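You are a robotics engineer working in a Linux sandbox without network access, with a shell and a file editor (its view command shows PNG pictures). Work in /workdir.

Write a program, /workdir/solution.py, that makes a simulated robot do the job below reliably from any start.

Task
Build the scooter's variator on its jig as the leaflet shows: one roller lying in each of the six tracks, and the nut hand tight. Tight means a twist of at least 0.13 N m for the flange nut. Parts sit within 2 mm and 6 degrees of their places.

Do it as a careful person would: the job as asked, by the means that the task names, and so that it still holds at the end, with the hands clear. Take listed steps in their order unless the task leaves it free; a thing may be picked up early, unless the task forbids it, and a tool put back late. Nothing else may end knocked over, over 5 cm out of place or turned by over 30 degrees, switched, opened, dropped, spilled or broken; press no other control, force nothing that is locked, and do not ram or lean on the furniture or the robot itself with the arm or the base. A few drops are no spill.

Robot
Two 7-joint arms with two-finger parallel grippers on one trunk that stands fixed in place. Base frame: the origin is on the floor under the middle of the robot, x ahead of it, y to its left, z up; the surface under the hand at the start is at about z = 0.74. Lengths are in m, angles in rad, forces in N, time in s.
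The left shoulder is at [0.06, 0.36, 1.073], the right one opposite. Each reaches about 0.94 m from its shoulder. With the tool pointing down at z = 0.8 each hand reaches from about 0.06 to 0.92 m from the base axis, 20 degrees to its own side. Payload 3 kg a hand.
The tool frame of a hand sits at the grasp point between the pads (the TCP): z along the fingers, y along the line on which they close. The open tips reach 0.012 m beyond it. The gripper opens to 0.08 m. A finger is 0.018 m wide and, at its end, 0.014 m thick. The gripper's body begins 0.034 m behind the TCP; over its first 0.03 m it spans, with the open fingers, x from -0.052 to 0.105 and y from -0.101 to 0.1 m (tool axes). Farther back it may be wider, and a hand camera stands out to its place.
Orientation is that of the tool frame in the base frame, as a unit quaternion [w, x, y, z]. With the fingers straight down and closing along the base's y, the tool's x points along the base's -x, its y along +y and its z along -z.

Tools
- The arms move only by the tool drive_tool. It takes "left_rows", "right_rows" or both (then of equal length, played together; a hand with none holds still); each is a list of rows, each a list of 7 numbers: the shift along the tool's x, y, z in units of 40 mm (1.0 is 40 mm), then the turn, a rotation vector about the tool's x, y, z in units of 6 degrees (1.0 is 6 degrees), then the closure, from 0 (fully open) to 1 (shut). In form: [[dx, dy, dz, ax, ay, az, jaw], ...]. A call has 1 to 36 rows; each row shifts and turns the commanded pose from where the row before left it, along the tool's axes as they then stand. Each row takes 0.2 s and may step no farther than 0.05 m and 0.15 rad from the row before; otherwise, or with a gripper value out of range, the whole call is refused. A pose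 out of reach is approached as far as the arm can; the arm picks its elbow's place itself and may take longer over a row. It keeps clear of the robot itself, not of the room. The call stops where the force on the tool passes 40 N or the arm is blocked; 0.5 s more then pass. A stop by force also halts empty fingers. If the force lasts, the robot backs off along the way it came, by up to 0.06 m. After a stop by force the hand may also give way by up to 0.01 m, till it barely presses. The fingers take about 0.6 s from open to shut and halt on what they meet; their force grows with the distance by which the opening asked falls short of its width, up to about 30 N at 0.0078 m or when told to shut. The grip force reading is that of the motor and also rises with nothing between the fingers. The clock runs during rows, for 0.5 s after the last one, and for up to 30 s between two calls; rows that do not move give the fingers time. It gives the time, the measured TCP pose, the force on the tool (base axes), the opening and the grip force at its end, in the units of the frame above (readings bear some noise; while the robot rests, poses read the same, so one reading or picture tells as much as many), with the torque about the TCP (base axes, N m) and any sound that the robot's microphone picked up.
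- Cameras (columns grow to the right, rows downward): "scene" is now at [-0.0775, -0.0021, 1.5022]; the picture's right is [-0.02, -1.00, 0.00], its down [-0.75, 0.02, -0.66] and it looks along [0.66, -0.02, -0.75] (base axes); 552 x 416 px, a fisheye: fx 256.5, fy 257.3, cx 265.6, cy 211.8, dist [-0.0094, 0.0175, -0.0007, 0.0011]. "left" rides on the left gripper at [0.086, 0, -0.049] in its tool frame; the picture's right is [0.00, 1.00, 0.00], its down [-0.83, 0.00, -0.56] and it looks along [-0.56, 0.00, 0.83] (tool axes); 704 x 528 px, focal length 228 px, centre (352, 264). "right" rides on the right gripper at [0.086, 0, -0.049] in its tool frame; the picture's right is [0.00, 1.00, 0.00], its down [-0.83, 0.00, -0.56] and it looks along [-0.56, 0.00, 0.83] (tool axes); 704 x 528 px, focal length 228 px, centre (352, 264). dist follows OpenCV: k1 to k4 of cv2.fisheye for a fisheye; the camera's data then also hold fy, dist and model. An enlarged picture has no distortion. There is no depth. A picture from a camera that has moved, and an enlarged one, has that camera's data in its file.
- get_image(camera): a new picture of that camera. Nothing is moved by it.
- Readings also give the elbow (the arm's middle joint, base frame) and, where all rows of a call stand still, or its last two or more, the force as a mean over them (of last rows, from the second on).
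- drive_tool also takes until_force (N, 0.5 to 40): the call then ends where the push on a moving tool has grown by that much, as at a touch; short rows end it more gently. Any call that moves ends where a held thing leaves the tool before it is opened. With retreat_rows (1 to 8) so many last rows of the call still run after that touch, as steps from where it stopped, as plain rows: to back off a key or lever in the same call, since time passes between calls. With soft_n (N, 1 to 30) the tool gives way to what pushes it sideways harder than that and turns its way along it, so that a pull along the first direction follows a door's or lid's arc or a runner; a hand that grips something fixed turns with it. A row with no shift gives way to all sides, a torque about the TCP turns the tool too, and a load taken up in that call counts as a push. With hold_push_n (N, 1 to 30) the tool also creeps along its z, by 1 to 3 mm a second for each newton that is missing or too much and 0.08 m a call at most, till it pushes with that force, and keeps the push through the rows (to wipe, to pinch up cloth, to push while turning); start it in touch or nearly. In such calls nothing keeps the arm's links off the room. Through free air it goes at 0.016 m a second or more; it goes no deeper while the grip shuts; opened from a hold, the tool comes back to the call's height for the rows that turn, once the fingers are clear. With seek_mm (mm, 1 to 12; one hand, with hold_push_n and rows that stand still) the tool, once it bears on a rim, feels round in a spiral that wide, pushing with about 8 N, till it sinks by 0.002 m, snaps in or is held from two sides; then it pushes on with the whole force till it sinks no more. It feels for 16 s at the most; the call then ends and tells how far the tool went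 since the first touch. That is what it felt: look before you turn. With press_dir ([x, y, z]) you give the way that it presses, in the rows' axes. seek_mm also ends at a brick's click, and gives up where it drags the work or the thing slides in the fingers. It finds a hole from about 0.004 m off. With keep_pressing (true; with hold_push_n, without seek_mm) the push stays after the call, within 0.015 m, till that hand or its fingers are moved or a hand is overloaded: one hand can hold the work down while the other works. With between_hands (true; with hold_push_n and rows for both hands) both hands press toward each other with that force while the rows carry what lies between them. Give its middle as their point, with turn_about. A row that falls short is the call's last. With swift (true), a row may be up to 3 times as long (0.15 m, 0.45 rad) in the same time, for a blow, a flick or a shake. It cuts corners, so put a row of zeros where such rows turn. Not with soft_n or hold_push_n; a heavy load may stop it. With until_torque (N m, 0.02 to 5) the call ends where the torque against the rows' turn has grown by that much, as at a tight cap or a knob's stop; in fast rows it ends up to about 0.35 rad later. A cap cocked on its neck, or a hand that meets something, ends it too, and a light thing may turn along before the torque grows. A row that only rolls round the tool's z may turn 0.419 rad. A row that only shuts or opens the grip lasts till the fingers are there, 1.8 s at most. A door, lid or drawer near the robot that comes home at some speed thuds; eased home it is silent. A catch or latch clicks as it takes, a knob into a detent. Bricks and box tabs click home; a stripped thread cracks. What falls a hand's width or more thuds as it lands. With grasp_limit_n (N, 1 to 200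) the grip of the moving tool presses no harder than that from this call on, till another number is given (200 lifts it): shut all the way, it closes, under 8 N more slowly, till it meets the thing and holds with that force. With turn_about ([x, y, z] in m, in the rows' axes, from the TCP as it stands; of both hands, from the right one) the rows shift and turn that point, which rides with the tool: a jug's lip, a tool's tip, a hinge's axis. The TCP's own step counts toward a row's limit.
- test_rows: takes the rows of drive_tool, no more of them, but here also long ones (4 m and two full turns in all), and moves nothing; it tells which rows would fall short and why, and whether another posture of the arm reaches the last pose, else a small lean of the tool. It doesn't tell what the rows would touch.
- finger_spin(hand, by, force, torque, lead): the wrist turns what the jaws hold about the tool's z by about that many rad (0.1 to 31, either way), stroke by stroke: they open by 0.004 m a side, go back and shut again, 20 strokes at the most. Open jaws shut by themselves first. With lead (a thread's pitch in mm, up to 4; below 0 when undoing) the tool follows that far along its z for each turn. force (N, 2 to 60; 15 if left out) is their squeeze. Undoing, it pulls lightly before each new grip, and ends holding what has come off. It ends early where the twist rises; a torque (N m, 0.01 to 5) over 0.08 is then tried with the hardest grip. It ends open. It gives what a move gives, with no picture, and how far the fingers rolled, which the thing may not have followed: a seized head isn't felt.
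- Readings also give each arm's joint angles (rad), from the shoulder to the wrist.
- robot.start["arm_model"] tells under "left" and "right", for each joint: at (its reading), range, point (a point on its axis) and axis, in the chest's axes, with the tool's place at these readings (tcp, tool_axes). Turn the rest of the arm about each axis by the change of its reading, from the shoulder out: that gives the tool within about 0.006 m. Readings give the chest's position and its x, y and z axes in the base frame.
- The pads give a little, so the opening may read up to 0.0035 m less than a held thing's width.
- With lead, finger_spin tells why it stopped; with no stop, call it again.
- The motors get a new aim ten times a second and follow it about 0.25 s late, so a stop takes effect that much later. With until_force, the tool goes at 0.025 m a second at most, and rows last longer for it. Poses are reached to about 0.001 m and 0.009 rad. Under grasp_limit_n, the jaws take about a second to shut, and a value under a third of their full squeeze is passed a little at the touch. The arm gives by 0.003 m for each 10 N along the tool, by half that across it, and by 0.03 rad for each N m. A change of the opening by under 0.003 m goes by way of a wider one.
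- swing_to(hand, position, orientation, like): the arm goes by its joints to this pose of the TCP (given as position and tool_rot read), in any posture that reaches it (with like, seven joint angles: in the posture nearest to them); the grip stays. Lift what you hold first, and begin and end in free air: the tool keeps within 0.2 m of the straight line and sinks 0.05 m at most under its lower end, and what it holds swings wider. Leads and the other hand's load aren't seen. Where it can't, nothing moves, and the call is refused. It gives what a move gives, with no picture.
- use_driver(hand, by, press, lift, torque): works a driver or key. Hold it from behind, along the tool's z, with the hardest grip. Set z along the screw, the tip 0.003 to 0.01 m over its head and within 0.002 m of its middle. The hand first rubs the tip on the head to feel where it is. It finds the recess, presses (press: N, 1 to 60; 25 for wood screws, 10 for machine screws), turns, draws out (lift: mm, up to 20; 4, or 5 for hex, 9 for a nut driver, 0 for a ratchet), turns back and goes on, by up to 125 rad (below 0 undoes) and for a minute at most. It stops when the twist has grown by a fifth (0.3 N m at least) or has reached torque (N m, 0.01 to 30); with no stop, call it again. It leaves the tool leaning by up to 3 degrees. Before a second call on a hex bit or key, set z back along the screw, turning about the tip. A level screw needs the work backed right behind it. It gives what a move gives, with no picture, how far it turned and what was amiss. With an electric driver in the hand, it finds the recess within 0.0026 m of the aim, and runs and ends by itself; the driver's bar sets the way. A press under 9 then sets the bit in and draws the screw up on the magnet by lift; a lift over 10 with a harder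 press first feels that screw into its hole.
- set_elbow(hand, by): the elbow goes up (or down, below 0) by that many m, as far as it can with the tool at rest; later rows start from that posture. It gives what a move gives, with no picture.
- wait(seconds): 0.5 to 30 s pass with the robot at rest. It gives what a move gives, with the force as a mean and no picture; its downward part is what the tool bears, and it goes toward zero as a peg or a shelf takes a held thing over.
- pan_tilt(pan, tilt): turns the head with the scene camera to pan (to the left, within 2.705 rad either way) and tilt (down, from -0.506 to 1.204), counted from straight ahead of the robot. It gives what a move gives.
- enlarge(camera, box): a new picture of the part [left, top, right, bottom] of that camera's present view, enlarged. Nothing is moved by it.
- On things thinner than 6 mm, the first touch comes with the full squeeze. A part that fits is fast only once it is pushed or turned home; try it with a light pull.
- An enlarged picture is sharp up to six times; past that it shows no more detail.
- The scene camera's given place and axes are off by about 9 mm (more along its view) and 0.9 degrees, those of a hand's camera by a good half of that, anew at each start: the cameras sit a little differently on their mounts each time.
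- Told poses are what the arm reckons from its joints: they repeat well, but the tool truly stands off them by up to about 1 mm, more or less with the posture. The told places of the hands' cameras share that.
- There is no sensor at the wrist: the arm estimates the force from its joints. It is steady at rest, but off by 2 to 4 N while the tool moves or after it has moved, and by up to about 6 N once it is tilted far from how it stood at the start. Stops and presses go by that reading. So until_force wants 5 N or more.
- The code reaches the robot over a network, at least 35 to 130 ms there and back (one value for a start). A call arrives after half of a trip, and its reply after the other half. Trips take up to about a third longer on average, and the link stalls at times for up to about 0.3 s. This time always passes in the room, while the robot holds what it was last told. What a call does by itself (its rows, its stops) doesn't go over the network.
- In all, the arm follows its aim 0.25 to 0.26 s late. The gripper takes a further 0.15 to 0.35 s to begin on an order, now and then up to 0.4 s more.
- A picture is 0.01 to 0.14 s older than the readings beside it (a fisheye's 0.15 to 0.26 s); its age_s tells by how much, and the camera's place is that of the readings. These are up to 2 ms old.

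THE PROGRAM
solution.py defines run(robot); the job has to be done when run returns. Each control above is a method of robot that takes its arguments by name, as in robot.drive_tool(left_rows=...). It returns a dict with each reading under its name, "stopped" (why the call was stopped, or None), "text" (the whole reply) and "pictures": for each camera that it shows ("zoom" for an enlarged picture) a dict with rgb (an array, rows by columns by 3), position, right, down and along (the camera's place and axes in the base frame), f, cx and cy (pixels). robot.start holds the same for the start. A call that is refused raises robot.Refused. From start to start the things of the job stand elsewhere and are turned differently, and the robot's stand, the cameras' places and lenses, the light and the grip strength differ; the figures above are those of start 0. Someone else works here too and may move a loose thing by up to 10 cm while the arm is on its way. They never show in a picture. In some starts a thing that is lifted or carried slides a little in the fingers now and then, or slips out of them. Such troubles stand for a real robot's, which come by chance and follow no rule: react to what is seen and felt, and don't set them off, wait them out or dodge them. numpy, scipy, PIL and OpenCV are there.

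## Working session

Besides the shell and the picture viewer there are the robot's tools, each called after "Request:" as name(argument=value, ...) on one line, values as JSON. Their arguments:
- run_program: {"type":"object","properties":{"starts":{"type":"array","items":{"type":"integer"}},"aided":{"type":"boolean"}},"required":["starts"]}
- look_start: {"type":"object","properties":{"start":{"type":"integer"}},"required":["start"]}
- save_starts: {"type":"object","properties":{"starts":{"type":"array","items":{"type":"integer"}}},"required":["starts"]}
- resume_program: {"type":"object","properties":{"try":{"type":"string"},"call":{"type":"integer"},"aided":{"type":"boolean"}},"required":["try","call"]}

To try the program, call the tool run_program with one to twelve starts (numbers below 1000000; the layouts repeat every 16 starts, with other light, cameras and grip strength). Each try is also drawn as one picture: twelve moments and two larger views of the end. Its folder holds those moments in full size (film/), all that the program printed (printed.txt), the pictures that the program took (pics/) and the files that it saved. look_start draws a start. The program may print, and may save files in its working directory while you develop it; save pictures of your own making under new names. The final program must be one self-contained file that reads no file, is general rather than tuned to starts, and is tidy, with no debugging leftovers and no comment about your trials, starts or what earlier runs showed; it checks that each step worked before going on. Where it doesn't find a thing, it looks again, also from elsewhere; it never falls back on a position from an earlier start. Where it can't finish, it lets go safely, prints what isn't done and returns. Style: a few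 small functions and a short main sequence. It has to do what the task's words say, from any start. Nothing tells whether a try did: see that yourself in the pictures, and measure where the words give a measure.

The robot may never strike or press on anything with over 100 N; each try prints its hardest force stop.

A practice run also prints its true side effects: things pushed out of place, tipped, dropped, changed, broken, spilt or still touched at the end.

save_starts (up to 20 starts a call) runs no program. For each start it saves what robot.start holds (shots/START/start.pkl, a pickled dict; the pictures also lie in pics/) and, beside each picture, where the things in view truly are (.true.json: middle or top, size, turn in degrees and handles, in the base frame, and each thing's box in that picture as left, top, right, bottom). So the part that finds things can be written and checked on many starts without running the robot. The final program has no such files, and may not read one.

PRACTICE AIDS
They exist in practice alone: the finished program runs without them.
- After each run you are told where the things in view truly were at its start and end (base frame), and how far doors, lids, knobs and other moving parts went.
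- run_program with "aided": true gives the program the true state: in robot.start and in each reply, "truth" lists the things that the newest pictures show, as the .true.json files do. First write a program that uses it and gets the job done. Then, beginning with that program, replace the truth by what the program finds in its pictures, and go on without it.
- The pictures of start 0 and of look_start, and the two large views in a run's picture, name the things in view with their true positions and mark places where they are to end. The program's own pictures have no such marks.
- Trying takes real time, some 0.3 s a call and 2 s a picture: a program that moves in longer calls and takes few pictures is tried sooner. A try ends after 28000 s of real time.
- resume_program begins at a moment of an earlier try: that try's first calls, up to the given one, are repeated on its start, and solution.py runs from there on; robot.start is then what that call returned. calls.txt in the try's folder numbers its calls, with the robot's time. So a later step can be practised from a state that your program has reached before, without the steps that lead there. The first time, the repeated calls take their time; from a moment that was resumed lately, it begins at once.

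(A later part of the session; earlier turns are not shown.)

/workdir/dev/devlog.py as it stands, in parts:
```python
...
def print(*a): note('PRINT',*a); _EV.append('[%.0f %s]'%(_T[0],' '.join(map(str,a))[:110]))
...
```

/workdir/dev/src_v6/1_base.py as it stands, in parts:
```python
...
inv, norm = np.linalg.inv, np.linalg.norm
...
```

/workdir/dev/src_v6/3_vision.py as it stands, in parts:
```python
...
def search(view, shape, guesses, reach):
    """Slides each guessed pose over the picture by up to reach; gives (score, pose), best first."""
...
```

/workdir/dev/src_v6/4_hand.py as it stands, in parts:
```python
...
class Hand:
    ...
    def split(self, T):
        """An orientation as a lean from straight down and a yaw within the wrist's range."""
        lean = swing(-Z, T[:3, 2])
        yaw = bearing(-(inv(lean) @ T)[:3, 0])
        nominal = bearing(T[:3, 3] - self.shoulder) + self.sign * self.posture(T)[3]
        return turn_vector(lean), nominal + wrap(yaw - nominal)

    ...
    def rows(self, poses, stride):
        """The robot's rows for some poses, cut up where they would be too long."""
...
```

```bash
cd /workdir && grep -n "in the way" -B14 -A10 runs/041_start131/log.txt | cut -c1-250
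```

```text
309- 347.9 c177    fit check_track 56 roller 0.62 [796.06 -21.63 807.25] ax[-0.26  0.97  0.04] yaw -165.2
310- 347.9 c177    fit check_track 56 roller 0.30 [800.22 -15.39 810.31] ax[-0.96 -0.26  0.05] yaw -74.7
311- 347.9 c177    fit check_track 56 roller 0.06 [800.55 -21.81 812.06] ax[-0.87  0.5   0.01] yaw -119.9
312- 347.9 c177    fit check_track 56 roller 0.06 [792.85 -23.93 812.06] ax[0.5  0.86 0.01] yaw 149.9
313- 347.9 c177    fit check_track 56 roller 0.20 [794.88 -15.51 819.88] ax[ 0.01 -0.   -1.  ] yaw -165.0
314- 347.9 c177    fit check_track 56 roller 0.67 [815.29 -32.46 807.38] ax[-0.96  0.26  0.05] yaw -105.2
315- 347.9 c177    fit check_track 56 roller 0.26 [812.15 -25.41 810.63] ax[-0.26 -0.96  0.02] yaw -15.3
316- 347.9 c177    fit check_track 56 roller 0.12 [813.25 -24.54 812.2 ] ax[-0.86 -0.51 -0.03] yaw -59.6
317- 347.9 c177    fit check_track 56 roller 0.07 [816.13 -34.78 812.16] ax[-0.51  0.86 -0.  ] yaw -149.6
318- 347.9 c177    fit check_track 56 roller 0.17 [808.91 -32.82 820.  ] ax[ 0.05 -0.03 -1.  ] yaw -104.9
319- 347.9 c177  CHECK roller True missing 3 [([-13.9, 14.7, 67.4], 1.0), ([-20.0, -5.7, 67.5], 1.0), ([-5.4, -21.1, 67.7], 1.0)] strays []
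320- 357.5 c179      l retire<park<turn_sheave 37 [ 520.2  480.3 1099.7] err [ 0.16  0.29 -0.26] 0.3 gap 44.8 F [ 0.8 -0.7 -0.4] Mz 0.03 st 0.00 q 30 9 65 -22 -47 -16 m-15  
321- 367.4 c181      r travel<turn_sheave<bring_seat_near 35 [792.4 -33.9 860. ] err [ 1.18 -0.09  2.19] 0.4 gap 12.9 F [-1.6 -2.8  0.4] Mz 0.07 st 0.00 q 17 -35 38 -134 12 54 m-144  
322- 369.5 c182      r feel<turn_sheave<bring_seat_near 7 [792.6 -34.  835. ] err [ 1.38 -0.19  2.19] 0.5 gap 12.9 F [-0.9 -0.7  2.1] Mz 0.23 st 0.00 q 17 -36 36 -133 13 57 m-143  
323: 369.5 c182  PRINT Setback: something is in the way of the fingers at the sheave.
324- 370.7 c183      r set_gap<let_go<clear_hands 1 [792.7 -34.  834.9] err [ 0.1  0.  -0.1] 0.0 gap 19.9 F [-1.  -0.9  2.1] Mz 0.24 st 0.00 q 17 -36 36 -133 13 57 m-143  
325- 372.1 c184      r let_go<clear_hands<recover 4 [792.4 -34.3 879.7] err [-0.2 -0.3 -0.3] 0.0 gap 19.9 F [-1.3 -1.3 -1.6] Mz -0.07 st 0.00 q 18 -35 39 -135 12 52 m-145  
326- 380.4 c185      r travel<scan<recover 34 [724.4 -36.1 958.4] err [ 0.11  0.74 -0.73] 0.7 gap 80.1 F [ 1.3 -0.2  1.2] Mz 0.09 st 0.61 q -1 5 82 23 25 50 m24  
327- 380.4 c186    look 57 right scan [674.56 -34.86 740.  ] 125
328- 380.4 c187    look 58 right scan [824.55 -33.94 740.  ] 125
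329- 380.4 c187  scan -24.32 cpu 0.74 [('bush', 0.77, 705, -119, 748)]
330- 390.3 c189      r travel<view_work<check_work 37 [737.5 -29.5 897.6] err [ 0.42 -0.01  0.52] 0.4 gap 45.1 F [-1.1 -0.6  0. ] Mz 0.09 st 0.33 q 26 -29 44 -153 6 46 m-166  
331- 390.3 c190    look 59 right view_work [814.4   -9.68 812.  ] 52
332- 390.3 c190    fit refit 59 sliding sheave 0.84 [815.08  -9.86 789.73] ax[-0.  0.  1.] yaw 105.5
333- 390.3 c190    fit check_track 59 roller 0.55 [795.68   0.85 807.39] ax[0.7  0.71 0.03] yaw 135.5
--
728- 831.4 c381      l move<lower<plug_bush 2 [807.5  27.4 843.1] err [-0.24 -0.15  0.63] 0.3 gap 13.7 F [0.5 0.5 0.3] Mz -0.07 st 0.67 q 14 -11 53 -14 16 64 m-19  
729- 832.7 c382      l feel<lower<plug_bush 3 [807.6  27.5 834.6] err [-0.14 -0.05  1.13] 0.3 gap 13.7 F [0.6 0.6 1.6] Mz -0.04 st 0.68 q 14 -11 52 -14 16 65 m-19  
730- 832.7 c382  LOWERED [0. 0. 0.]
731- 833.9 c383      l set_gap<let_go<plug_bush 1 [807.3  27.5 833.2] err [-0.44 -0.05 -0.27] 0.3 gap 20.7 F [ 0.9 -0.1  1. ] Mz -0.04 st 0.68 q 14 -11 52 -14 16 65 m-19  
732- 835.3 c384      l let_go<plug_bush<build_in 4 [807.4  27.4 878.8] err [-0.34 -0.15  0.33] 0.3 gap 20.7 F [ 1.2 -0.3 -1. ] Mz -0.19 st 0.65 q 14 -11 55 -13 16 61 m-19  
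733- 837.5 c385      l travel<view_work<check_work 6 [767.7  18.6 907.7] err [-0.33 -0.63  0.97] 0.3 gap 44.8 F [ 2.4  0.4 -0.3] Mz 0.04 st 0.70 q 11 -10 70 3 20 58 m-0  
734- 837.5 c386    look 94 left view_work [814.4   -9.68 812.  ] 52
735- 837.5 c386    fit refit 94 ramp plate 0.71 [814.56  -9.92 816.75] ax[0. 0. 1.] yaw -26.0
736- 837.5 c386    fit refit 94 sliding sheave 0.79 [814.78  -9.82 789.54] ax[-0. -0.  1.] yaw -25.5
737- 837.5 c386    fit check_seat 94 guide bush 0.72 [810.6   23.36 815.79] ax[ 0. -0.  1.] yaw -25.2
738- 837.5 c386  CHECK guide bush True missing 0 [([-27.1, -20.4, 83.3], 1.0), ([29.4, -15.8, 83.2], 1.0), ([-3.8, 33.0, 83.3], 1.0)] strays []
739- 843.8 c387      l retire<park<turn_sheave 20 [ 519.9  479.8 1100.2] err [-0.14 -0.21  0.24] 0.3 gap 44.8 F [ 0.9  0.2 -0.6] Mz -0.03 st 0.00 q -3 -1 64 -14 -12 -14 m-15  
740- 852.3 c389      r travel<turn_sheave<square_sheave 35 [786.2 -27.  862. ] err [-0.06  1.54  2.57] 0.3 gap 21.8 F [0.1 0.  1.2] Mz 0.16 st 0.36 q 22 -28 53 -142 12 59 m-152  
741- 854.3 c390      r feel<turn_sheave<square_sheave 7 [786.7 -28.2 836.6] err [0.44 0.34 2.17] 0.3 gap 21.8 F [-1.3  0.   2.7] Mz 0.11 st 0.38 q 21 -29 51 -142 12 61 m-151  
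742: 854.3 c390  PRINT Setback: something is in the way of the fingers at the sheave.
743- 855.5 c391      r set_gap<let_go<clear_hands 1 [786.7 -28.2 836.6] err [0. 0. 0.] 0.6 gap 28.8 F [-0.5  0.   0.4] Mz -0.08 st 0.36 q 21 -29 50 -142 12 61 m-152  
744- 857.0 c392      r let_go<clear_hands<recover 4 [786.1 -27.9 881.2] err [-0.6  0.3 -0.4] 0.6 gap 28.8 F [-0.9 -1.9 -1.6] Mz -0.03 st 0.32 q 23 -28 54 -142 11 57 m-152  
745- 865.2 c393      r travel<scan<recover 34 [723.9 -31.  959.2] err [-0.36  0.04  0.07] 0.8 gap 79.8 F [ 0.4  0.7 -0.4] Mz 0.07 st 0.57 q 0 5 80 25 25 49 m25  
746- 865.2 c394    look 95 right scan [674.52 -29.06 740.  ] 125
747- 865.2 c395    look 96 right scan [824.52 -28.14 740.  ] 125
748- 865.2 c395  scan -18.52 cpu 0.58 []
749- 868.4 c396      r travel<view_work<check_work 7 [771.1 -31.  886.4] err [-1.4  -0.09 -0.79] 0.2 gap 44.8 F [-0.3 -0.8  1. ] Mz 0.06 st 0.64 q 2 -1 66 1 24 58 m0  
750- 868.4 c397    look 97 right view_work [814.4   -9.68 812.  ] 52
751- 868.4 c397    fit refit 97 ramp plate 0.74 [814.59 -10.03 816.62] ax[0. 0. 1.] yaw -25.7
752- 868.4 c397    fit check_seat 97 bright washer 0.23 [812.1   -9.34 828.17] ax[-0.01  0.    1.  ] yaw 62.2
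```

```bash
cd /workdir && grep -n "shifted" -B16 -A6 runs/041_start132/log.txt | cut -c1-250 | head -60; cat dev/show.py
```

```text
652- 687.3 c329  CHOOSE cpu 6.26 ('right', np.float64(20.1), array([674.67,  40.39, 747.75]), False)
653- 695.6 c330      r travel<inspect<fetch 7 [649.3  84.5 813.8] err [0.09 0.02 0.94] 0.1 gap 22.8 F [ 1.2 -2.   0.9] Mz 0.03 st 0.62 q 6 -49 80 -54 43 65 m-56  
654- 695.6 c331    look 87 right inspect [674.67  40.39 747.75] 32.75
655- 695.6 c331  inspect guide bush 0.71 [677.86  34.45 748.16] ax[-0.49  0.87  0.  ] yaw 119.7 moved [-0.52  0.58  0.42]
656- 695.6 c331  PICK guide bush right cost 19.75 w 15.50 lean 45 tip 45 -> lean 45 tip -45 goal [848.02  42.55 814.22] ax[-0. -0.  1.] yaw 3.6 held [ 0.  0. 12.] gz 81.7
657- 697.8 c332      r travel<pick<pick 6 [669.7  48.5 791.6] err [-0.26  0.17 -0.09] 0.1 gap 22.8 F [ 0.1 -2.1  1. ] Mz 0.17 st 0.49 q 5 -50 76 -54 41 65 m-55  
658- 699.8 c333      r feel<pick<pick 7 [669.8  48.4 757. ] err [-0.16  0.07  0.31] 0.1 gap 22.8 F [ 1.1 -0.1  2.2] Mz 0.00 st 0.60 q 5 -50 75 -53 41 70 m-54  
659- 700.9 c334      r set_gap<pick<pick 1 [669.8  48.4 757.2] err [-0.16  0.07  0.51] 0.1 gap 13.6 F [ 1.9 -1.1  2.3] Mz -0.02 st 0.60 q 5 -50 75 -53 41 70 m-54  
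660- 702.3 c335      r move<pick<pick 4 [669.6  48.5 776.7] err [-0.36  0.17  0.01] 0.1 gap 13.6 F [ 0.6 -1.1  0.2] Mz -0.03 st 0.54 q 5 -50 75 -53 41 67 m-54  
661- 708.5 c336      r travel<carry<plug_bush 28 [839.1  42.2 848.2] err [0.06 0.24 0.35] 0.1 gap 13.8 F [ 1.3 -3.4  4.1] Mz 0.24 st 0.71 q -9 -40 18 63 32 68 m72  
662- 708.5 c337    look 88 right regard [848.09  42.78 839.58] 16.08
663- 708.5 c337    fit regard 88 guide bush 0.33 [847.86  43.   834.45] ax[-0.02  0.    1.  ] yaw 3.6
664- 708.5 c337    fit regard 88 guide bush 0.31 [844.77  41.93 834.97] ax[ 0.03 -0.01  1.  ] yaw 3.5
665- 708.5 c337    fit regard 88 guide bush 0.15 [850.14  42.96 829.14] ax[-0.03 -0.    1.  ] yaw 3.5
666- 708.5 c337    fit regard 88 guide bush 0.31 [848.12  40.21 834.55] ax[-0.01 -0.02  1.  ] yaw 3.5
667- 708.5 c337    held False [-0.27  0.   12.46] change [0. 0. 0.] [0. 0. 0.]
668: 708.5 c337  PRINT Setback: the guide bush has shifted in the fingers.
669- 714.9 c338      r travel<carry<set_down 28 [670.2   2.  782.5] err [-0.1  -0.86  0.24] 0.2 gap 13.6 F [-0.1  0.5  1.9] Mz 0.17 st 0.29 q 4 -52 69 -50 38 58 m-51  
670- 714.9 c339    look 89 right regard [674.55  -5.45 773.49] 16.08
671- 714.9 c339    fit regard 89 guide bush 0.56 [678.48 -12.29 773.2 ] ax[-0.51  0.86  0.  ] yaw 83.0
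672- 714.9 c339    fit regard 89 guide bush 0.55 [678.47 -12.32 773.51] ax[-0.5   0.86  0.01] yaw 96.6
673- 714.9 c339    fit regard 89 guide bush 0.54 [678.46 -12.26 772.95] ax[-0.51  0.86  0.  ] yaw 57.4
674- 714.9 c339    fit regard 89 guide bush 0.56 [678.48 -12.29 773.21] ax[-0.51  0.86  0.01] yaw 83.5
--
695- 742.2 c351  CHOOSE cpu 5.01 ('right', np.float64(21.0), array([674.14,  -5.42, 747.71]), False)
696- 754.2 c352      r travel<inspect<fetch 21 [648.7  42.7 813.3] err [ 1.54 -0.09  0.68] 0.2 gap 22.5 F [ 0.6 -2.3  0.7] Mz 0.02 st 0.32 q 5 -53 79 -50 42 60 m-51  
697- 754.2 c353    look 93 right inspect [674.14  -5.42 747.71] 32.75
698- 754.2 c353  inspect guide bush 0.76 [677.49 -11.05 748.15] ax[-0.5   0.87  0.  ] yaw 120.0 moved [-0.41  0.86  0.46]
699- 754.2 c353  PICK guide bush right cost 19.36 w 15.50 lean 45 tip 45 -> lean 45 tip -45 goal [848.25  42.89 814.21] ax[ 0. -0.  1.] yaw 3.6 held [ 0.  0. 12.] gz 81.7
700- 756.4 c354      r travel<pick<pick 6 [670.5   3.  791.8] err [1.01 0.22 0.12] 0.4 gap 22.5 F [ 0.2 -1.8  1. ] Mz 0.07 st 0.28 q 5 -53 70 -50 37 58 m-52  
701- 758.5 c355      r feel<pick<pick 8 [670.2   2.4 756.3] err [ 0.71 -0.38 -0.38] 0.1 gap 22.5 F [ 0.6 -1.7  0.6] Mz 0.14 st 0.29 q 5 -54 68 -50 37 62 m-51  
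702- 759.7 c356      r set_gap<pick<pick 1 [670.3   2.5 756.3] err [ 0.81 -0.28 -0.38] 0.1 gap 13.8 F [ 0.4 -0.7  0.6] Mz 0.11 st 0.29 q 5 -54 68 -50 37 62 m-51  
703- 761.1 c357      r move<pick<pick 4 [670.2   2.5 776.3] err [ 0.71 -0.28 -0.38] 0.2 gap 13.8 F [ 0.1 -1.2  0.1] Mz -0.02 st 0.28 q 5 -53 69 -50 37 59 m-51  
704- 767.7 c358      r travel<carry<plug_bush 30 [840.4  42.4 847.1] err [0.23 0.07 0.03] 0.3 gap 13.8 F [ 2.4 -3.8  3.2] Mz 0.21 st 0.73 q -7 -42 19 62 31 68 m71  
705- 767.7 c359    look 94 right regard [848.5   42.93 839.25] 16.08
706- 767.7 c359    fit regard 94 guide bush 0.16 [848.52  43.66 830.49] ax[ 0.   -0.01  1.  ] yaw 3.7
707- 767.7 c359    fit regard 94 guide bush 0.30 [845.76  42.18 835.59] ax[ 0.02 -0.    1.  ] yaw 3.8
708- 767.7 c359    fit regard 94 guide bush 0.17 [850.22  42.99 830.32] ax[0.   0.02 1.  ] yaw 3.8
709- 767.7 c359    fit regard 94 guide bush 0.30 [847.92  44.01 835.01] ax[-0.01  0.    1.  ] yaw 3.7
710- 767.7 c359    held False [-0.19  0.   11.27] change [0. 0. 0.] [0. 0. 0.]
711: 767.7 c359  PRINT Setback: the guide bush has shifted in the fingers.
712- 773.9 c360      r travel<carry<set_down 27 [670.    3.1 781.6] err [-0.69  0.92  0.23] 0.5 gap 13.8 F [-0.3 -2.1 -0.7] Mz 0.20 st 0.28 q 7 -54 70 -50 36 59 m-51  
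713- 773.9 c361    look 95 right regard [673.87  -3.66 773.44] 16.08
714- 773.9 c361    fit regard 95 guide bush 0.54 [677.76 -10.64 773.22] ax[-0.49  0.87  0.01] yaw 101.5
715- 773.9 c361    fit regard 95 guide bush 0.55 [677.79 -10.66 773.49] ax[-0.49  0.87  0.01] yaw 105.8
716- 773.9 c361    fit regard 95 guide bush 0.51 [677.75 -10.62 773.02] ax[-0.49  0.87  0.01] yaw 95.5
717- 773.9 c361    fit regard 95 guide bush 0.55 [677.76 -10.64 773.22] ax[-0.5   0.87  0.01] yaw 101.3
--
737- 787.6 c369  CHOOSE cpu 5.97 ('right', np.float64(20.2), array([675.14,  -3.02, 747.85]), False)
738- 801.0 c370      r travel<inspect<fetch 21 [648.8  43.4 813.4] err [-0.24 -0.25  0.67] 0.5 gap 22.1 F [ 2.  -1.2  0.6] Mz -0.10 st 0.29 q 3 -50 76 -51 43 59 m-52  
739- 801.0 c371    look 99 right inspect [675.14  -3.02 747.85] 32.75
740- 801.0 c371  inspect guide bush 0.72 [678.43  -9.71 748.13] ax[-0.49  0.87  0.  ] yaw 119.6 moved [-0.42 -0.17  0.29]
741- 801.0 c371  PICK guide bush right cost 20.40 w 15.50 lean 45 tip 45 -> lean 45 tip -45 goal [848.38  42.86 814.07] ax[ 0. -0.  1.] yaw 3.7 held [ 0.  0. 12.] gz 81.6
742- 803.2 c372      r travel<pick<pick 6 [670.5   3.9 791.8] err [-0.03 -0.27  0.16] 0.2 gap 22.1 F [ 1.4 -1.4  1. ] Mz 0.00 st 0.28 q 3 -51 69 -51 38 58 m-52  
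743- 805.4 c373      r feel<pick<pick 8 [670.5   3.7 757.2] err [-0.03 -0.47  0.56] 0.1 gap 22.1 F [-1.1 -1.5  1.5] Mz 0.09 st 0.29 q 2 -51 68 -50 39 62 m-51  
744- 806.6 c374      r set_gap<pick<pick 1 [670.5   3.7 757.1] err [-0.03 -0.47  0.46] 0.1 gap 13.8 F [ 0.  -1.4  1.9] Mz -0.03 st 0.29 q 2 -51 68 -50 39 62 m-51  
745- 808.0 c375      r move<pick<pick 4 [670.3   4.1 776.5] err [-0.23 -0.07 -0.14] 0.2 gap 13.8 F [-0.6 -1.3  0.4] Mz -0.01 st 0.28 q 4 -52 69 -50 37 60 m-51  
746- 814.2 c376      r travel<carry<plug_bush 28 [839.1  42.7 847.1] err [-0.37  0.47 -0.08] 0.3 gap 13.8 F [ 0.5 -4.2  4.5] Mz 0.30 st 0.72 q -10 -38 17 61 32 68 m72  
747- 814.2 c377    look 100 right regard [848.03  43.35 839.01] 16.08
748- 814.2 c377    fit regard 100 guide bush 0.18 [848.02  43.8  830.51] ax[-0.02 -0.01  1.  ] yaw 3.9
import sys; sys.path.insert(0,'/workdir/dev')
from util import *
names=SHAPES
run=sys.argv[1]; V=load(run); ims=[]
for a in sys.argv[2:]:
    plain=a.endswith('p'); v=V[int(a.rstrip('p'))]; best={}
    for n,s,T in v.info['fits']:
        if s>best.get(n,(0,))[0]: best[n]=(s,T)
    im=draw(v,[] if plain else [(names[n],T) for n,(s,T) in best.items()])
    cv2.putText(im,a+' '+v.info['by']+' '+' '.join('%s %.2f'%(n[-6:],s) for n,(s,T) in best.items()),(5,22),0,.7,(0,255,255),2); ims.append(im)
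n=len(ims); mont(ims,1 if n==1 else 2 if n<=4 else 3 if n<=9 else 4,704 if n<=4 else 520 if n<=9 else 400)
```

```bash
cd /workdir && python3 dev/show.py 041_start132 88p 88 94p 89
```

```text
(no output)
```

View /tmp/m.png

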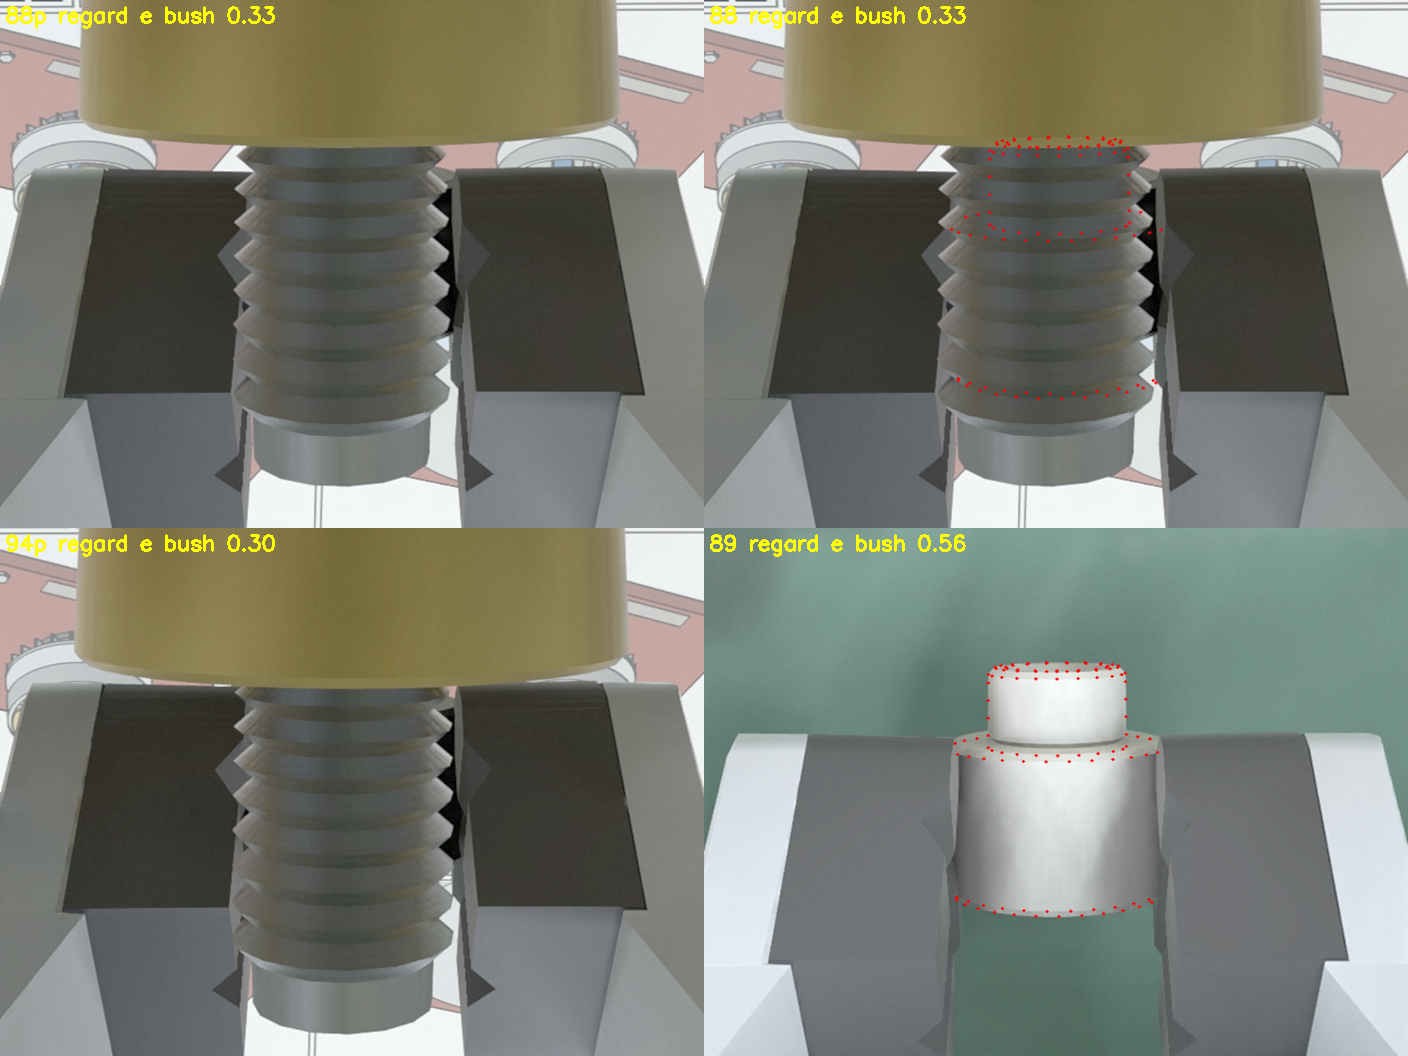

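```bash
cd /workdir && cat > dev/t_miss.py <<'E'
import re,glob,sys,numpy as np
P=[]
for f in sorted(sum([glob.glob(f'/workdir/runs/{a}*/log.txt') for a in sys.argv[1:]],[])):
    last={}
    for l in open(f):
        m=re.search(r'c\d+\s+([lr]) (\S+) (\d+) \[.*?\] err \[(.*?)\] (\S+) gap',l)
        if not m: continue
        e=np.array(m[4].split(),float); who=m[2]
        if 'STOP' in l: last.pop(m[1],None); continue
        if m[1] in last and last[m[1]][0].startswith('travel') and (who.startswith('feel<pick') or who.startswith('feel<turn') or who.startswith('move<lay') or who.startswith('move<lower') or who.startswith('travel<pick')):
            P.append((last[m[1]][1],e,last[m[1]][2]))
        last[m[1]]=(who,e,int(m[3]))
a=np.array([p[0] for p in P]);b=np.array([p[1] for p in P]);n=np.linalg.norm(a,axis=1);rows=np.array([p[2] for p in P])
print(len(P))
for lo,hi in((0,.5),(.5,.8),(.8,1.1),(1.1,1.5),(1.5,2),(2,4)):
    k=(n>=lo)&(n<hi); print(lo,hi,k.sum(),'slope %.2f'%((a[k]*b[k]).sum()/(a[k]**2).sum()),'rms next',np.sqrt((b[k]**2).mean(0)).round(2),'rows',rows[k].mean().round())
E
python3 dev/t_miss.py 041; head -12 runs/041_start131/calls.txt | cut -c1-200; grep -n swing runs/041_start131/calls.txt | head -3 | cut -c1-300
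```

```text
681
0 0.5 188 slope 0.36 rms next [0.32 0.35 0.4 ] rows 14.0
0.5 0.8 201 slope 0.42 rms next [0.41 0.38 0.45] rows 16.0
0.8 1.1 142 slope 0.50 rms next [0.46 0.45 0.48] rows 16.0
1.1 1.5 76 slope 0.56 rms next [0.62 0.5  0.55] rows 19.0
1.5 2 28 slope 0.67 rms next [0.81 0.7  0.82] rows 16.0
2 4 46 slope 0.63 rms next [1.23 0.71 1.19] rows 23.0
1 2.8 s drive_tool
2 4.0 s swing_to
3 6.6 s drive_tool
4 6.8 s enlarge
5 6.9 s enlarge
6 14.9 s drive_tool
7 15.7 s drive_tool
8 15.8 s enlarge
9 19.4 s drive_tool
10 19.5 s enlarge
11 22.8 s drive_tool
12 22.9 s enlarge
2:2 4.0 s swing_to
33:33 51.3 s swing_to
109:109 208.5 s swing_to
```

```bash
cd /workdir && grep -n "Setback" -B12 runs/041_start134/log.txt | cut -c1-230 | sed -n 1,42p; grep -n "does not sit" -B18 runs/041_start129/log.txt | cut -c1-230
```

```text
115- 121.9 c72     look 34 left view_work [ 815.11 -109.51  812.  ] 52
116- 121.9 c72     fit check_seat 34 dark shim 0.80 [ 814.33 -109.12  787.25] ax[ 0. -0.  1.] yaw 61.4
117- 121.9 c72   CHECK dark shim True missing 0 [([-0.8, 0.4, 48.2], 1.0)] strays []
118- 121.9 c72   CHOOSE cpu 0.08 ('left', np.float64(8.3), array([679.12, 351.36, 753.9 ]), False)
119- 127.7 c73       l travel<inspect<fetch 23 [689.5 395.5 813.5] err [0.1  0.36 0.31] 0.3 gap 27.1 F [ 1.5 -0.4  0.4] Mz -0.12 st 0.15 q -3 39 67 41 -10 44 m42  
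120- 127.7 c74     look 35 left inspect [679.12 351.36 753.9 ] 35.00
121- 127.7 c74   inspect steel sleeve 0.69 [679.14 351.29 739.87] ax[0. 0. 1.] yaw 0.7 moved [ 0.03 -0.05 -0.03]
122- 127.7 c74   PICK steel sleeve left cost 8.28 w 20 lean 38 tip 38 -> lean 38 tip 38 goal [ 815.11 -109.51  796.  ] ax[0. 0. 1.] yaw 167.1 held [ 0.3   0.   12.87] gz 70.0
123- 129.6 c75       l travel<pick<pick 5 [681.  359.5 799.3] err [-0.17  0.32  0.51] 0.3 gap 27.1 F [ 4.3 -1.5  2.6] Mz -0.39 st 0.17 q -3 41 64 41 -6 44 m42  
124- 131.8 c76       l feel<pick<pick 8 [680.9 358.8 763.1] err [-0.26 -0.39 -0.69] 0.3 gap 27.1 F [ 0.7 -2.1  1.2] Mz -0.16 st 0.18 q -2 42 62 39 -6 48 m40  
125- 132.9 c77       l set_gap<pick<pick 1 [680.8 359.  764.2] err [-0.36 -0.19  0.41] 0.3 gap 0.0 F [ 0.9 -2.6  1.2] Mz -0.10 st 0.18 q -2 42 62 39 -6 48 m40  
126- 134.3 c78       l set_gap<pick<pick 1 [680.8 359.  764.2] err [-0.36 -0.19  0.41] 0.3 gap 27.1 F [ 1.  -2.6  1. ] Mz -0.11 st 0.18 q -2 42 62 39 -6 48 m40  
127: 134.3 c78   PRINT Setback: the fingers missed the steel sleeve.
--
408- 441.2 c224  PICK roller right cost 5.59 w 13 lean 0 tip -0 -> lean 15 tip 15 goal [806.72 -86.4  811.88] ax[-0.8  -0.61 -0.  ] yaw -52.7 held [-12.2   0.   13.6] gz 71.9
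409- 443.0 c225      r travel<pick<pick 4 [ 626.6 -561.9  796.9] err [-0.45 -0.23  0.13] 0.4 gap 19.5 F [-0.8 -1.2  1.2] Mz 0.24 st 0.00 q 8 -8 31 -73 -27 34 m-78  
410- 445.2 c226      r feel<pick<pick 8 [ 627.2 -561.7  762. ] err [ 0.16 -0.04  0.23] 0.6 gap 19.5 F [ 0.1 -0.1  0.8] Mz 0.12 st 0.05 q 7 -9 29 -73 -27 39 m-79  
411- 446.6 c227      r set_gap<pick<pick 1 [ 627.2 -561.8  762. ] err [ 0.16 -0.14  0.23] 0.6 gap 11.8 F [0.3 0.2 1.6] Mz 0.06 st 0.05 q 7 -9 29 -73 -27 39 m-79  
412- 448.0 c228      r move<pick<pick 4 [ 627.  -562.2  781.9] err [-0.04 -0.53  0.13] 0.6 gap 11.8 F [ 1.4 -0.5 -0.2] Mz 0.16 st 0.00 q 8 -8 31 -74 -28 36 m-79  
413- 452.9 c229      r travel<carry<lay_roller 22 [806.4 -96.9 850.1] err [-0.09 -0.   -0.33] 0.2 gap 11.8 F [-1.4  0.7  1.7] Mz 0.31 st 0.51 q 15 -32 60 -91 13 60 m-96  
414- 452.9 c230    look 69 right regard [801.52 -90.34 833.51] 16.40
415- 452.9 c230    fit regard 69 roller 0.47 [807.22 -86.97 831.05] ax[-0.79 -0.61  0.01] yaw -52.3
416- 452.9 c230    fit regard 69 roller 0.45 [807.31 -85.85 835.78] ax[-0.79 -0.62 -0.01] yaw -52.1
417- 452.9 c230    fit regard 69 roller 0.46 [807.04 -86.59 830.63] ax[-0.8  -0.61  0.01] yaw -52.6
418- 452.9 c230    fit regard 69 roller 0.46 [807.79 -87.82 832.08] ax[-0.79 -0.61  0.01] yaw -52.1
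419- 452.9 c230    held True [-12.23  -0.03  16.38] change [ 0.   -0.03  2.55] [-1.18 -0.   -0.43]
420: 452.9 c230  PRINT Setback: the roller has shifted in the fingers.
--
464- 484.3 c242  PICK roller right cost 5.73 w 13 lean 0 tip -0 -> lean 15 tip 15 goal [806.59 -86.52 812.23] ax[-0.79 -0.61 -0.  ] yaw -52.7 held [-12.2   0.   13.6] gz 72.2
465- 486.0 c243      r travel<pick<pick 4 [665.  -41.  797.1] err [-0.36 -0.02  0.19] 0.3 gap 19.9 F [-0.6 -1.3  2.2] Mz 0.28 st 0.00 q 3 -3 42 0 25 45 m-2  
466- 488.2 c244      r feel<pick<pick 8 [665.6 -40.6 762.4] err [0.35 0.17 0.49] 0.2 gap 19.9 F [-2.3 -0.6  2.1] Mz 0.13 st 0.00 q 3 -3 39 0 25 49 m-3  
467- 489.3 c245      r set_gap<pick<pick 1 [665.5 -40.7 762.2] err [0.25 0.07 0.29] 0.2 gap 11.8 F [-2.4 -0.1  2. ] Mz 0.15 st 0.00 q 3 -3 39 0 25 49 m-3  
468- 490.7 c246      r move<pick<pick 4 [665.4 -41.  782.3] err [ 0.09 -0.11  0.39] 0.2 gap 11.8 F [-0.1  0.7 -0.6] Mz 0.15 st 0.00 q 4 -3 40 0 24 47 m-3  
469- 496.2 c247      r travel<carry<lay_roller 24 [806.2 -97.1 851. ] err [ 0.02 -0.3   0.24] 0.2 gap 11.8 F [1. 0. 2.] Mz 0.05 st 0.52 q 11 -28 60 -92 16 60 m-96  
470- 496.2 c248    look 75 right regard [801.45 -90.81 834.43] 16.40
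471- 496.2 c248    fit regard 75 roller 0.48 [807.36 -87.93 832.55] ax[-0.79 -0.61  0.02] yaw -51.8
472- 496.2 c248    fit regard 75 roller 0.32 [806.77 -86.8  836.45] ax[-0.8 -0.6 -0. ] yaw -53.0
473- 496.2 c248    fit regard 75 roller 0.49 [806.99 -87.3  831.81] ax[-0.79 -0.61  0.02] yaw -52.2
474- 496.2 c248    fit regard 75 roller 0.50 [807.67 -88.32 833.08] ax[-0.79 -0.61  0.02] yaw -52.2
475- 496.2 c248    held True [-11.95  -0.02  16.52] change [ 0.   -0.02  2.63] [-0.99  0.   -0.5 ]
476: 496.2 c248  PRINT Setback: the roller has shifted in the fingers.
--
692- 806.0 c365      r feel<lower<plug_bush 2 [733.6  -6.2 839.1] err [-0.63  0.2   6.54] 0.4 gap 14.4 F [1.9 1.5 0.5] Mz 0.20 st 0.43 q 12 -9 63 6 20 58 m1 STOP stopped in row 2 (right hand): the force on the tool changed by as m
693- 823.2 c366      r press<lower<plug_bush 2 [733.  -11.3 834.5] err [-1.12 -4.9  -4.61] 0.3 gap 14.1 F [-1.1  5.8  6.5] Mz 0.18 st 0.37 q 12 -8 61 5 20 58 m0  
694- 823.2 c366  LOWERED [0.9  0.43 0.  ]
695- 824.8 c367      r set_gap<let_go<plug_bush 1 [732.8 -11.5 833.6] err [-0.2 -0.2 -0.9] 0.0 gap 21.0 F [2.  1.7 0.1] Mz 0.13 st 0.36 q 12 -9 61 5 20 58 m0  
696- 826.1 c368      r let_go<plug_bush<build_in 4 [733.2 -13.5 875.2] err [ 0.2 -2.2 -4.3] 0.0 gap 21.0 F [ 1.6  1.5 -1.2] Mz 0.12 st 0.34 q 12 -8 65 5 19 54 m0  
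697- 827.9 c369      r travel<view_work<check_work 4 [761.2  -9.8 896.4] err [-0.68 -0.32 -0.05] 0.4 gap 45.0 F [ 0.8  1.7 -0.3] Mz 0.23 st 0.67 q 11 -10 68 4 21 58 m0  
698- 827.9 c370    look 98 right view_work [765.39 -10.14 812.  ] 52
699- 827.9 c370    fit refit 98 ramp plate 0.67 [766.31  -9.8  816.44] ax[ 0. -0.  1.] yaw -58.7
700- 827.9 c370    fit refit 98 sliding sheave 0.77 [765.37 -10.33 789.37] ax[-0.  0.  1.] yaw -179.0
701- 827.9 c370    fit check_seat 98 guide bush 0.50 [731.98 -11.42 819.87] ax[ 0.05 -0.01  1.  ] yaw -179.3
702- 827.9 c370    fit check_seat 98 guide bush 0.10 [783.66 -37.91 816.81] ax[-0.02 -0.    1.  ] yaw -178.8
703- 827.9 c370    fit check_seat 98 guide bush 0.20 [780.29  16.79 836.02] ax[-0. -0.  1.] yaw -179.0
704- 827.9 c370    fit find_stray 98 guide bush 0.69 [731.27 -11.49 820.1 ] ax[ 0.1  -0.01  0.99] yaw -80.3
705- 827.9 c370    fit find_stray 98 guide bush 0.22 [743.02 -52.65 823.23] ax[0.63 0.65 0.43] yaw 39.1
706- 827.9 c370    fit find_stray 98 guide bush 0.25 [730.15  15.77 827.68] ax[ 0.71 -0.7  -0.12] yaw 141.2
707- 827.9 c370    fit find_stray 98 guide bush 0.91 [767.08  -9.39 833.58] ax[-0.01 -0.01 -1.  ] yaw 160.1
708- 827.9 c370    fit find_stray 98 guide bush 0.47 [793.38 -11.15 821.51] ax[0.74 0.06 0.67] yaw 18.5
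709- 827.9 c370  CHECK guide bush False missing 3 [] strays [('guide bush', [732.3, -11.5, 827.4])]
710: 827.9 c370  PRINT Setback: the guide bush does not sit in its place.
```

```bash
cd /workdir && sed -n 345,358p runs/041_start128/log.txt | cut -c1-230; echo; grep -n "does not go into" -B34 runs/041_start130/log.txt | grep -v "look\|fit refit" | cut -c1-200; echo; grep -n "missed the roller" -B10 -A14 runs/041_start132/log.txt | cut -c1-220
```

```text
 298.1 c176  CHECK roller True missing 2 [([-0.7, 21.4, 67.4], 1.0), ([-18.3, 9.5, 67.5], 1.0), ([-17.6, -10.6, 67.7], 1.0), ([19.3, -10.3, 67.7], 1.0)] strays []
 298.1 c176  bring cpu 0.61
 298.1 c176  CHOOSE cpu 0.50 ('right', np.float64(9.9), array([ 520.49, -349.21,  747.96]), False)
 305.6 c177      r travel<inspect<fetch 25 [ 526.2 -357.6  821.9] err [-0.47  0.56  0.09] 0.2 gap 19.7 F [-1.1 -1.6 -0.5] Mz 0.04 st 0.00 q 7 8 43 -2 -9 19 m-4  
 305.6 c178    look 60 right inspect [ 520.49 -349.21  747.96] 33.00
 305.6 c179    look 61 right inspect [ 520.49 -349.21  747.96] 130
 305.6 c179  inspect roller 0.64 [ 519.46 -355.78  747.31] ax[0.16 0.98 0.09] yaw 81.0 moved [-0.02 -0.17 -0.07]
 305.6 c179  PICK roller right cost 9.85 w 13 lean 16 tip 15 -> lean 20 tip 20 goal [710.03 -32.31 811.84] ax[1.   0.04 0.  ] yaw 92.2 held [-12.2   0.   13.6] gz 71.9
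 308.2 c180      r travel<pick<pick 4 [ 511.1 -351.9  799.2] err [-0.49  0.7   0.18] 0.2 gap 19.7 F [-2.7 -1.6  1.1] Mz -0.02 st 0.00 q 6 7 38 1 -7 21 m-2  
 310.4 c181      r feel<pick<pick 8 [ 512.4 -349.2  763.9] err [ 0.32  0.33 -0.26] 0.2 gap 19.7 F [0.3 0.9 1.1] Mz 0.13 st 0.00 q 6 7 34 1 -7 26 m-3  
 311.5 c182      r set_gap<pick<pick 1 [ 512.3 -349.3  764.5] err [0.22 0.23 0.34] 0.5 gap 11.7 F [0.3 0.  1.8] Mz -0.12 st 0.00 q 6 7 34 1 -7 26 m-3 STOP stopped in row 1 (right hand): the force on the tool passed its limit at 40
 312.8 c183      r move<pick<pick 4 [ 512.  -350.5  783.8] err [-0.02  0.56 -0.62] 0.1 gap 11.7 F [-1.1  0.3 -1.5] Mz -0.09 st 0.00 q 6 8 36 1 -7 23 m-2  
 317.6 c184      r travel<carry<lay_roller 21 [716.3 -26.  851.1] err [ 0.04 -0.56 -0.04] 0.3 gap 11.7 F [ 0.7 -2.4  3.1] Mz 0.22 st 0.80 q 4 23 43 95 21 46 m93  
 317.6 c185    look 62 right regard [716.54 -32.59 833.8 ] 16.40

502- 510.6 c273      r move<lay_roller<build_in 2 [761.2 -43.9 843. ] err [-0.13 -0.29  0.34] 0.3 gap 11.9 F [ 0.8 -0.5 -0.4] Mz 0.25 st 0.64 q 22 -41 73 -63 17 63 m-70  
503- 512.3 c274      r feel<lay_roller<build_in 6 [760.9 -44.7 835.9] err [-0.96  0.94  7.24] 0.3 gap 11.9 F [ 0.1 -0.3  0.6] Mz 0.20 st 0.63 q 21 -41 72 -63 17 64 m-69 STOP stopped in row 6 (right ha
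504- 513.5 c275      r move<lay_roller<build_in 3 [760.8 -42.2 851. ] err [-0.22  0.25  0.34] 0.3 gap 11.9 F [ 0.7 -1.8  0.6] Mz 0.45 st 0.64 q 22 -41 74 -63 17 63 m-70  
507- 514.8 c277      r move<lay_roller<build_in 2 [760.7 -43.5 842.6] err [-0.   -0.01  0.22] 0.3 gap 11.9 F [-0.3 -1.   1.1] Mz 0.29 st 0.61 q 21 -41 72 -63 17 63 m-69  
508- 516.8 c278      r feel<lay_roller<build_in 6 [761.  -44.7 832.5] err [-0.24  0.82  4.12] 0.1 gap 11.9 F [ 0.3 -0.9  1.6] Mz 0.12 st 0.62 q 21 -41 71 -63 17 64 m-69 STOP stopped in row 6 (right ha
509- 518.0 c279      r move<lay_roller<build_in 3 [760.5 -42.3 849.7] err [ 0.11  0.03 -0.68] 0.2 gap 11.9 F [ 0.7 -0.1 -0.2] Mz 0.34 st 0.61 q 21 -41 73 -63 17 62 m-69  
512- 519.2 c281      r move<lay_roller<build_in 2 [760.4 -43.2 842. ] err [-0.12 -0.03 -0.17] 0.3 gap 11.9 F [ 0.9 -0.1  0.3] Mz 0.27 st 0.61 q 21 -41 72 -63 17 63 m-69  
513- 521.0 c282      r feel<lay_roller<build_in 6 [760.4 -43.8 831.8] err [-0.66  1.4   3.63] 0.5 gap 11.9 F [0.5 1.4 7.2] Mz 0.25 st 0.63 q 21 -41 72 -63 17 64 m-69  
514- 522.4 c283      r move<lay_roller<build_in 4 [760.6 -42.  849.6] err [ 0.39  0.01 -0.57] 0.4 gap 11.9 F [ 0.7  0.7 -0.4] Mz 0.04 st 0.64 q 21 -40 73 -63 18 63 m-70  
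517- 523.7 c285      r move<lay_roller<build_in 2 [759.7 -43.7 841.9] err [ 0.39 -0.06 -0.52] 0.3 gap 11.9 F [ 0.8 -0.7  0.1] Mz 0.22 st 0.60 q 21 -41 72 -64 17 63 m-70  
518- 525.5 c286      r feel<lay_roller<build_in 6 [759.7 -44.3 831.5] err [-0.15  1.37  3.08] 0.3 gap 11.9 F [-0.1  1.7  6.5] Mz 0.08 st 0.57 q 21 -41 70 -63 17 63 m-69  
519- 527.0 c287      r move<lay_roller<build_in 4 [759.1 -42.9 850.4] err [ 0.09 -0.42 -0.02] 0.2 gap 11.9 F [-0.5  0.4 -1.2] Mz 0.37 st 0.56 q 21 -40 72 -63 17 62 m-70  
522- 528.2 c289      r move<lay_roller<build_in 2 [761.2 -43.7 842.9] err [0.52 0.07 0.4 ] 0.3 gap 11.9 F [-0.4  2.6 -1.4] Mz 0.12 st 0.59 q 21 -41 71 -64 17 63 m-70  
523- 529.9 c290      r feel<lay_roller<build_in 6 [760.6 -44.2 835.2] err [-0.62  1.6   6.7 ] 0.2 gap 11.9 F [-0.8 -0.3 -0.1] Mz 0.20 st 0.59 q 20 -41 71 -63 17 63 m-70 STOP stopped in row 5 (right ha
524- 531.1 c291      r move<lay_roller<build_in 3 [760.3 -42.  850.5] err [-0.07  0.61 -0.  ] 0.3 gap 11.9 F [-0.6  0.4 -0.2] Mz 0.25 st 0.59 q 21 -40 72 -64 18 62 m-70  
527- 532.4 c293      r move<lay_roller<build_in 2 [758.9 -43.8 843.2] err [0.22 0.12 1.01] 0.4 gap 11.9 F [ 0.5 -0.1 -0.3] Mz 0.21 st 0.56 q 20 -40 71 -63 17 62 m-70  
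528- 534.5 c294      r feel<lay_roller<build_in 6 [758.6 -44.  832.7] err [-0.62  1.95  4.51] 0.3 gap 11.9 F [-0.6  0.2  1.5] Mz 0.25 st 0.58 q 20 -41 71 -64 18 63 m-70 STOP stopped in row 6 (right ha
529- 535.8 c295      r move<lay_roller<build_in 3 [758.8 -43.  849.3] err [ 0.43 -0.24 -0.89] 0.3 gap 11.9 F [ 0.9 -0.6  0.4] Mz 0.21 st 0.58 q 20 -40 72 -64 18 62 m-70  
532- 537.0 c297      r move<lay_roller<build_in 2 [760.9 -42.9 842.2] err [-0.29  0.51 -0.17] 0.2 gap 11.9 F [ 0.4 -0.2  0.7] Mz 0.29 st 0.62 q 20 -40 72 -64 18 63 m-70  
533- 539.0 c298      r feel<lay_roller<build_in 6 [760.6 -44.9 830.4] err [-1.13  0.54  2.03] 0.3 gap 11.9 F [-2.9  0.8 -0.5] Mz 0.10 st 0.61 q 20 -40 71 -64 18 64 m-70 STOP stopped in row 6 (right ha
534- 540.2 c299      r move<lay_roller<build_in 3 [761.2 -42.1 851.5] err [0.31 0.15 1.13] 0.2 gap 11.9 F [ 1.9  0.5 -0.3] Mz 0.35 st 0.61 q 20 -40 72 -65 18 62 m-70  
535: 540.2 c299  PRINT Setback: the roller does not go into its track.

300- 318.1 c166  bring cpu 1.08
301- 318.1 c166  CHOOSE cpu 0.36 ('right', np.float64(8.1), array([ 770.07, -372.08,  759.98]), False)
302- 328.2 c168      r travel<inspect<fetch 39 [ 782.  -373.   833.3] err [-0.26 -0.01 -0.29] 0.1 gap 20.2 F [0.2 1.3 0.4] Mz -0.10 st 0.00 q -13 12 50 1 10 48 m8  
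303- 328.2 c169    look 55 right inspect [ 770.07 -372.08  759.98] 33.00
304- 328.2 c169  inspect roller 0.67 [ 769.52 -378.46  760.24] ax[ 0.14  0.99 -0.01] yaw -98.3 moved [0.38 0.05 0.2 ]
305- 328.2 c169  PICK roller right cost 8.07 w 13 lean 1 tip -0 -> lean 15 tip -15 goal [800.42  21.39 812.12] ax[-0.61  0.79  0.  ] yaw -142.6 held [12.2  0.  13.6] gz 72.1
306- 330.0 c170      r travel<pick<pick 4 [ 782.7 -373.   808.4] err [ 0.1   0.29 -0.39] 0.1 gap 20.2 F [ 1.1 -0.7  0.8] Mz 0.01 st 0.00 q -13 12 48 1 9 51 m8  
307- 332.3 c171      r feel<pick<pick 7 [ 782.9 -374.   773. ] err [ 0.35 -0.35 -0.79] 0.1 gap 20.2 F [-0.6  0.1  1.6] Mz 0.00 st 0.00 q -12 13 46 1 8 55 m8  
308- 333.5 c172      r set_gap<pick<pick 1 [ 782.9 -373.9  773.1] err [ 0.35 -0.25 -0.69] 0.1 gap 0.0 F [-0.5 -0.1  1.5] Mz -0.01 st 0.00 q -12 13 46 1 8 55 m8  
309- 334.7 c173      r set_gap<pick<pick 1 [ 782.9 -373.9  773.1] err [ 0.35 -0.25 -0.69] 0.1 gap 20.0 F [-0.3 -0.5  1.5] Mz -0.01 st 0.00 q -12 13 46 1 8 55 m8  
310: 334.7 c173  PRINT Setback: the fingers missed the roller.
311- 335.9 c174      r set_gap<let_go<clear_hands 1 [ 782.7 -373.8  774. ] err [-0.2  0.1  0.9] 0.0 gap 26.9 F [1.5 0.  1.2] Mz -0.09 st 0.00 q -12 13 46 1 9 55 m8  
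312- 337.2 c175      r let_go<clear_hands<recover 4 [ 782.5 -373.1  818.1] err [-0.4  0.8  0. ] 0.0 gap 26.9 F [-2.1  0.6 -1.3] Mz -0.15 st 0.00 q -13 12 49 1 9 50 m8  
313- 340.2 c176      r travel<scan<recover 8 [ 715.7 -376.4  971.4] err [-0.34 -0.44  0.64] 0.4 gap 80.0 F [0.3 0.  1. ] Mz -0.01 st 0.00 q -13 7 71 -6 9 30 m-2  
314- 340.2 c177    look 56 right scan [ 674.13 -373.72  740.  ] 125
315- 340.2 c178    look 57 right scan [ 824.13 -373.91  740.  ] 125
316- 340.2 c178  scan -414.11 cpu 0.26 [('roller', 0.66, 711, -304, 760), ('roller', 0.65, 755, -409, 748)]
317- 349.7 c180      r travel<view_work<check_work 37 [747.6  18.1 908.8] err [-0.37 -0.44  0.74] 0.2 gap 45.1 F [ 2.1 -1.5  1.9] Mz 0.11 st 0.34 q 22 -24 49 -157 14 50 m-167  
318- 349.7 c181    look 58 right view_work [814.67  40.21 812.  ] 52
319- 349.7 c181    fit refit 58 sliding sheave 0.85 [814.82  40.7  789.6 ] ax[-0. -0.  1.] yaw -52.5
320- 349.7 c181    fit check_track 58 roller 0.62 [828.05  58.38 807.74] ax[ 0.61 -0.8   0.01] yaw 37.3
321- 349.7 c181    fit check_track 58 roller 0.28 [827.65  49.43 810.73] ax[0.8  0.6  0.05] yaw 126.7
322- 349.7 c181    fit check_track 58 roller 0.09 [823.44  56.43 812.36] ax[ 0.99 -0.11  0.03] yaw 83.8
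323- 349.7 c181    fit check_track 58 roller 0.07 [834.5   58.23 812.43] ax[-0.13 -0.99  0.01] yaw -7.2
324- 349.7 c181    fit check_track 58 roller 0.22 [832.72  53.85 820.34] ax[ 0.01 -0.01 -1.  ] yaw 37.4
```

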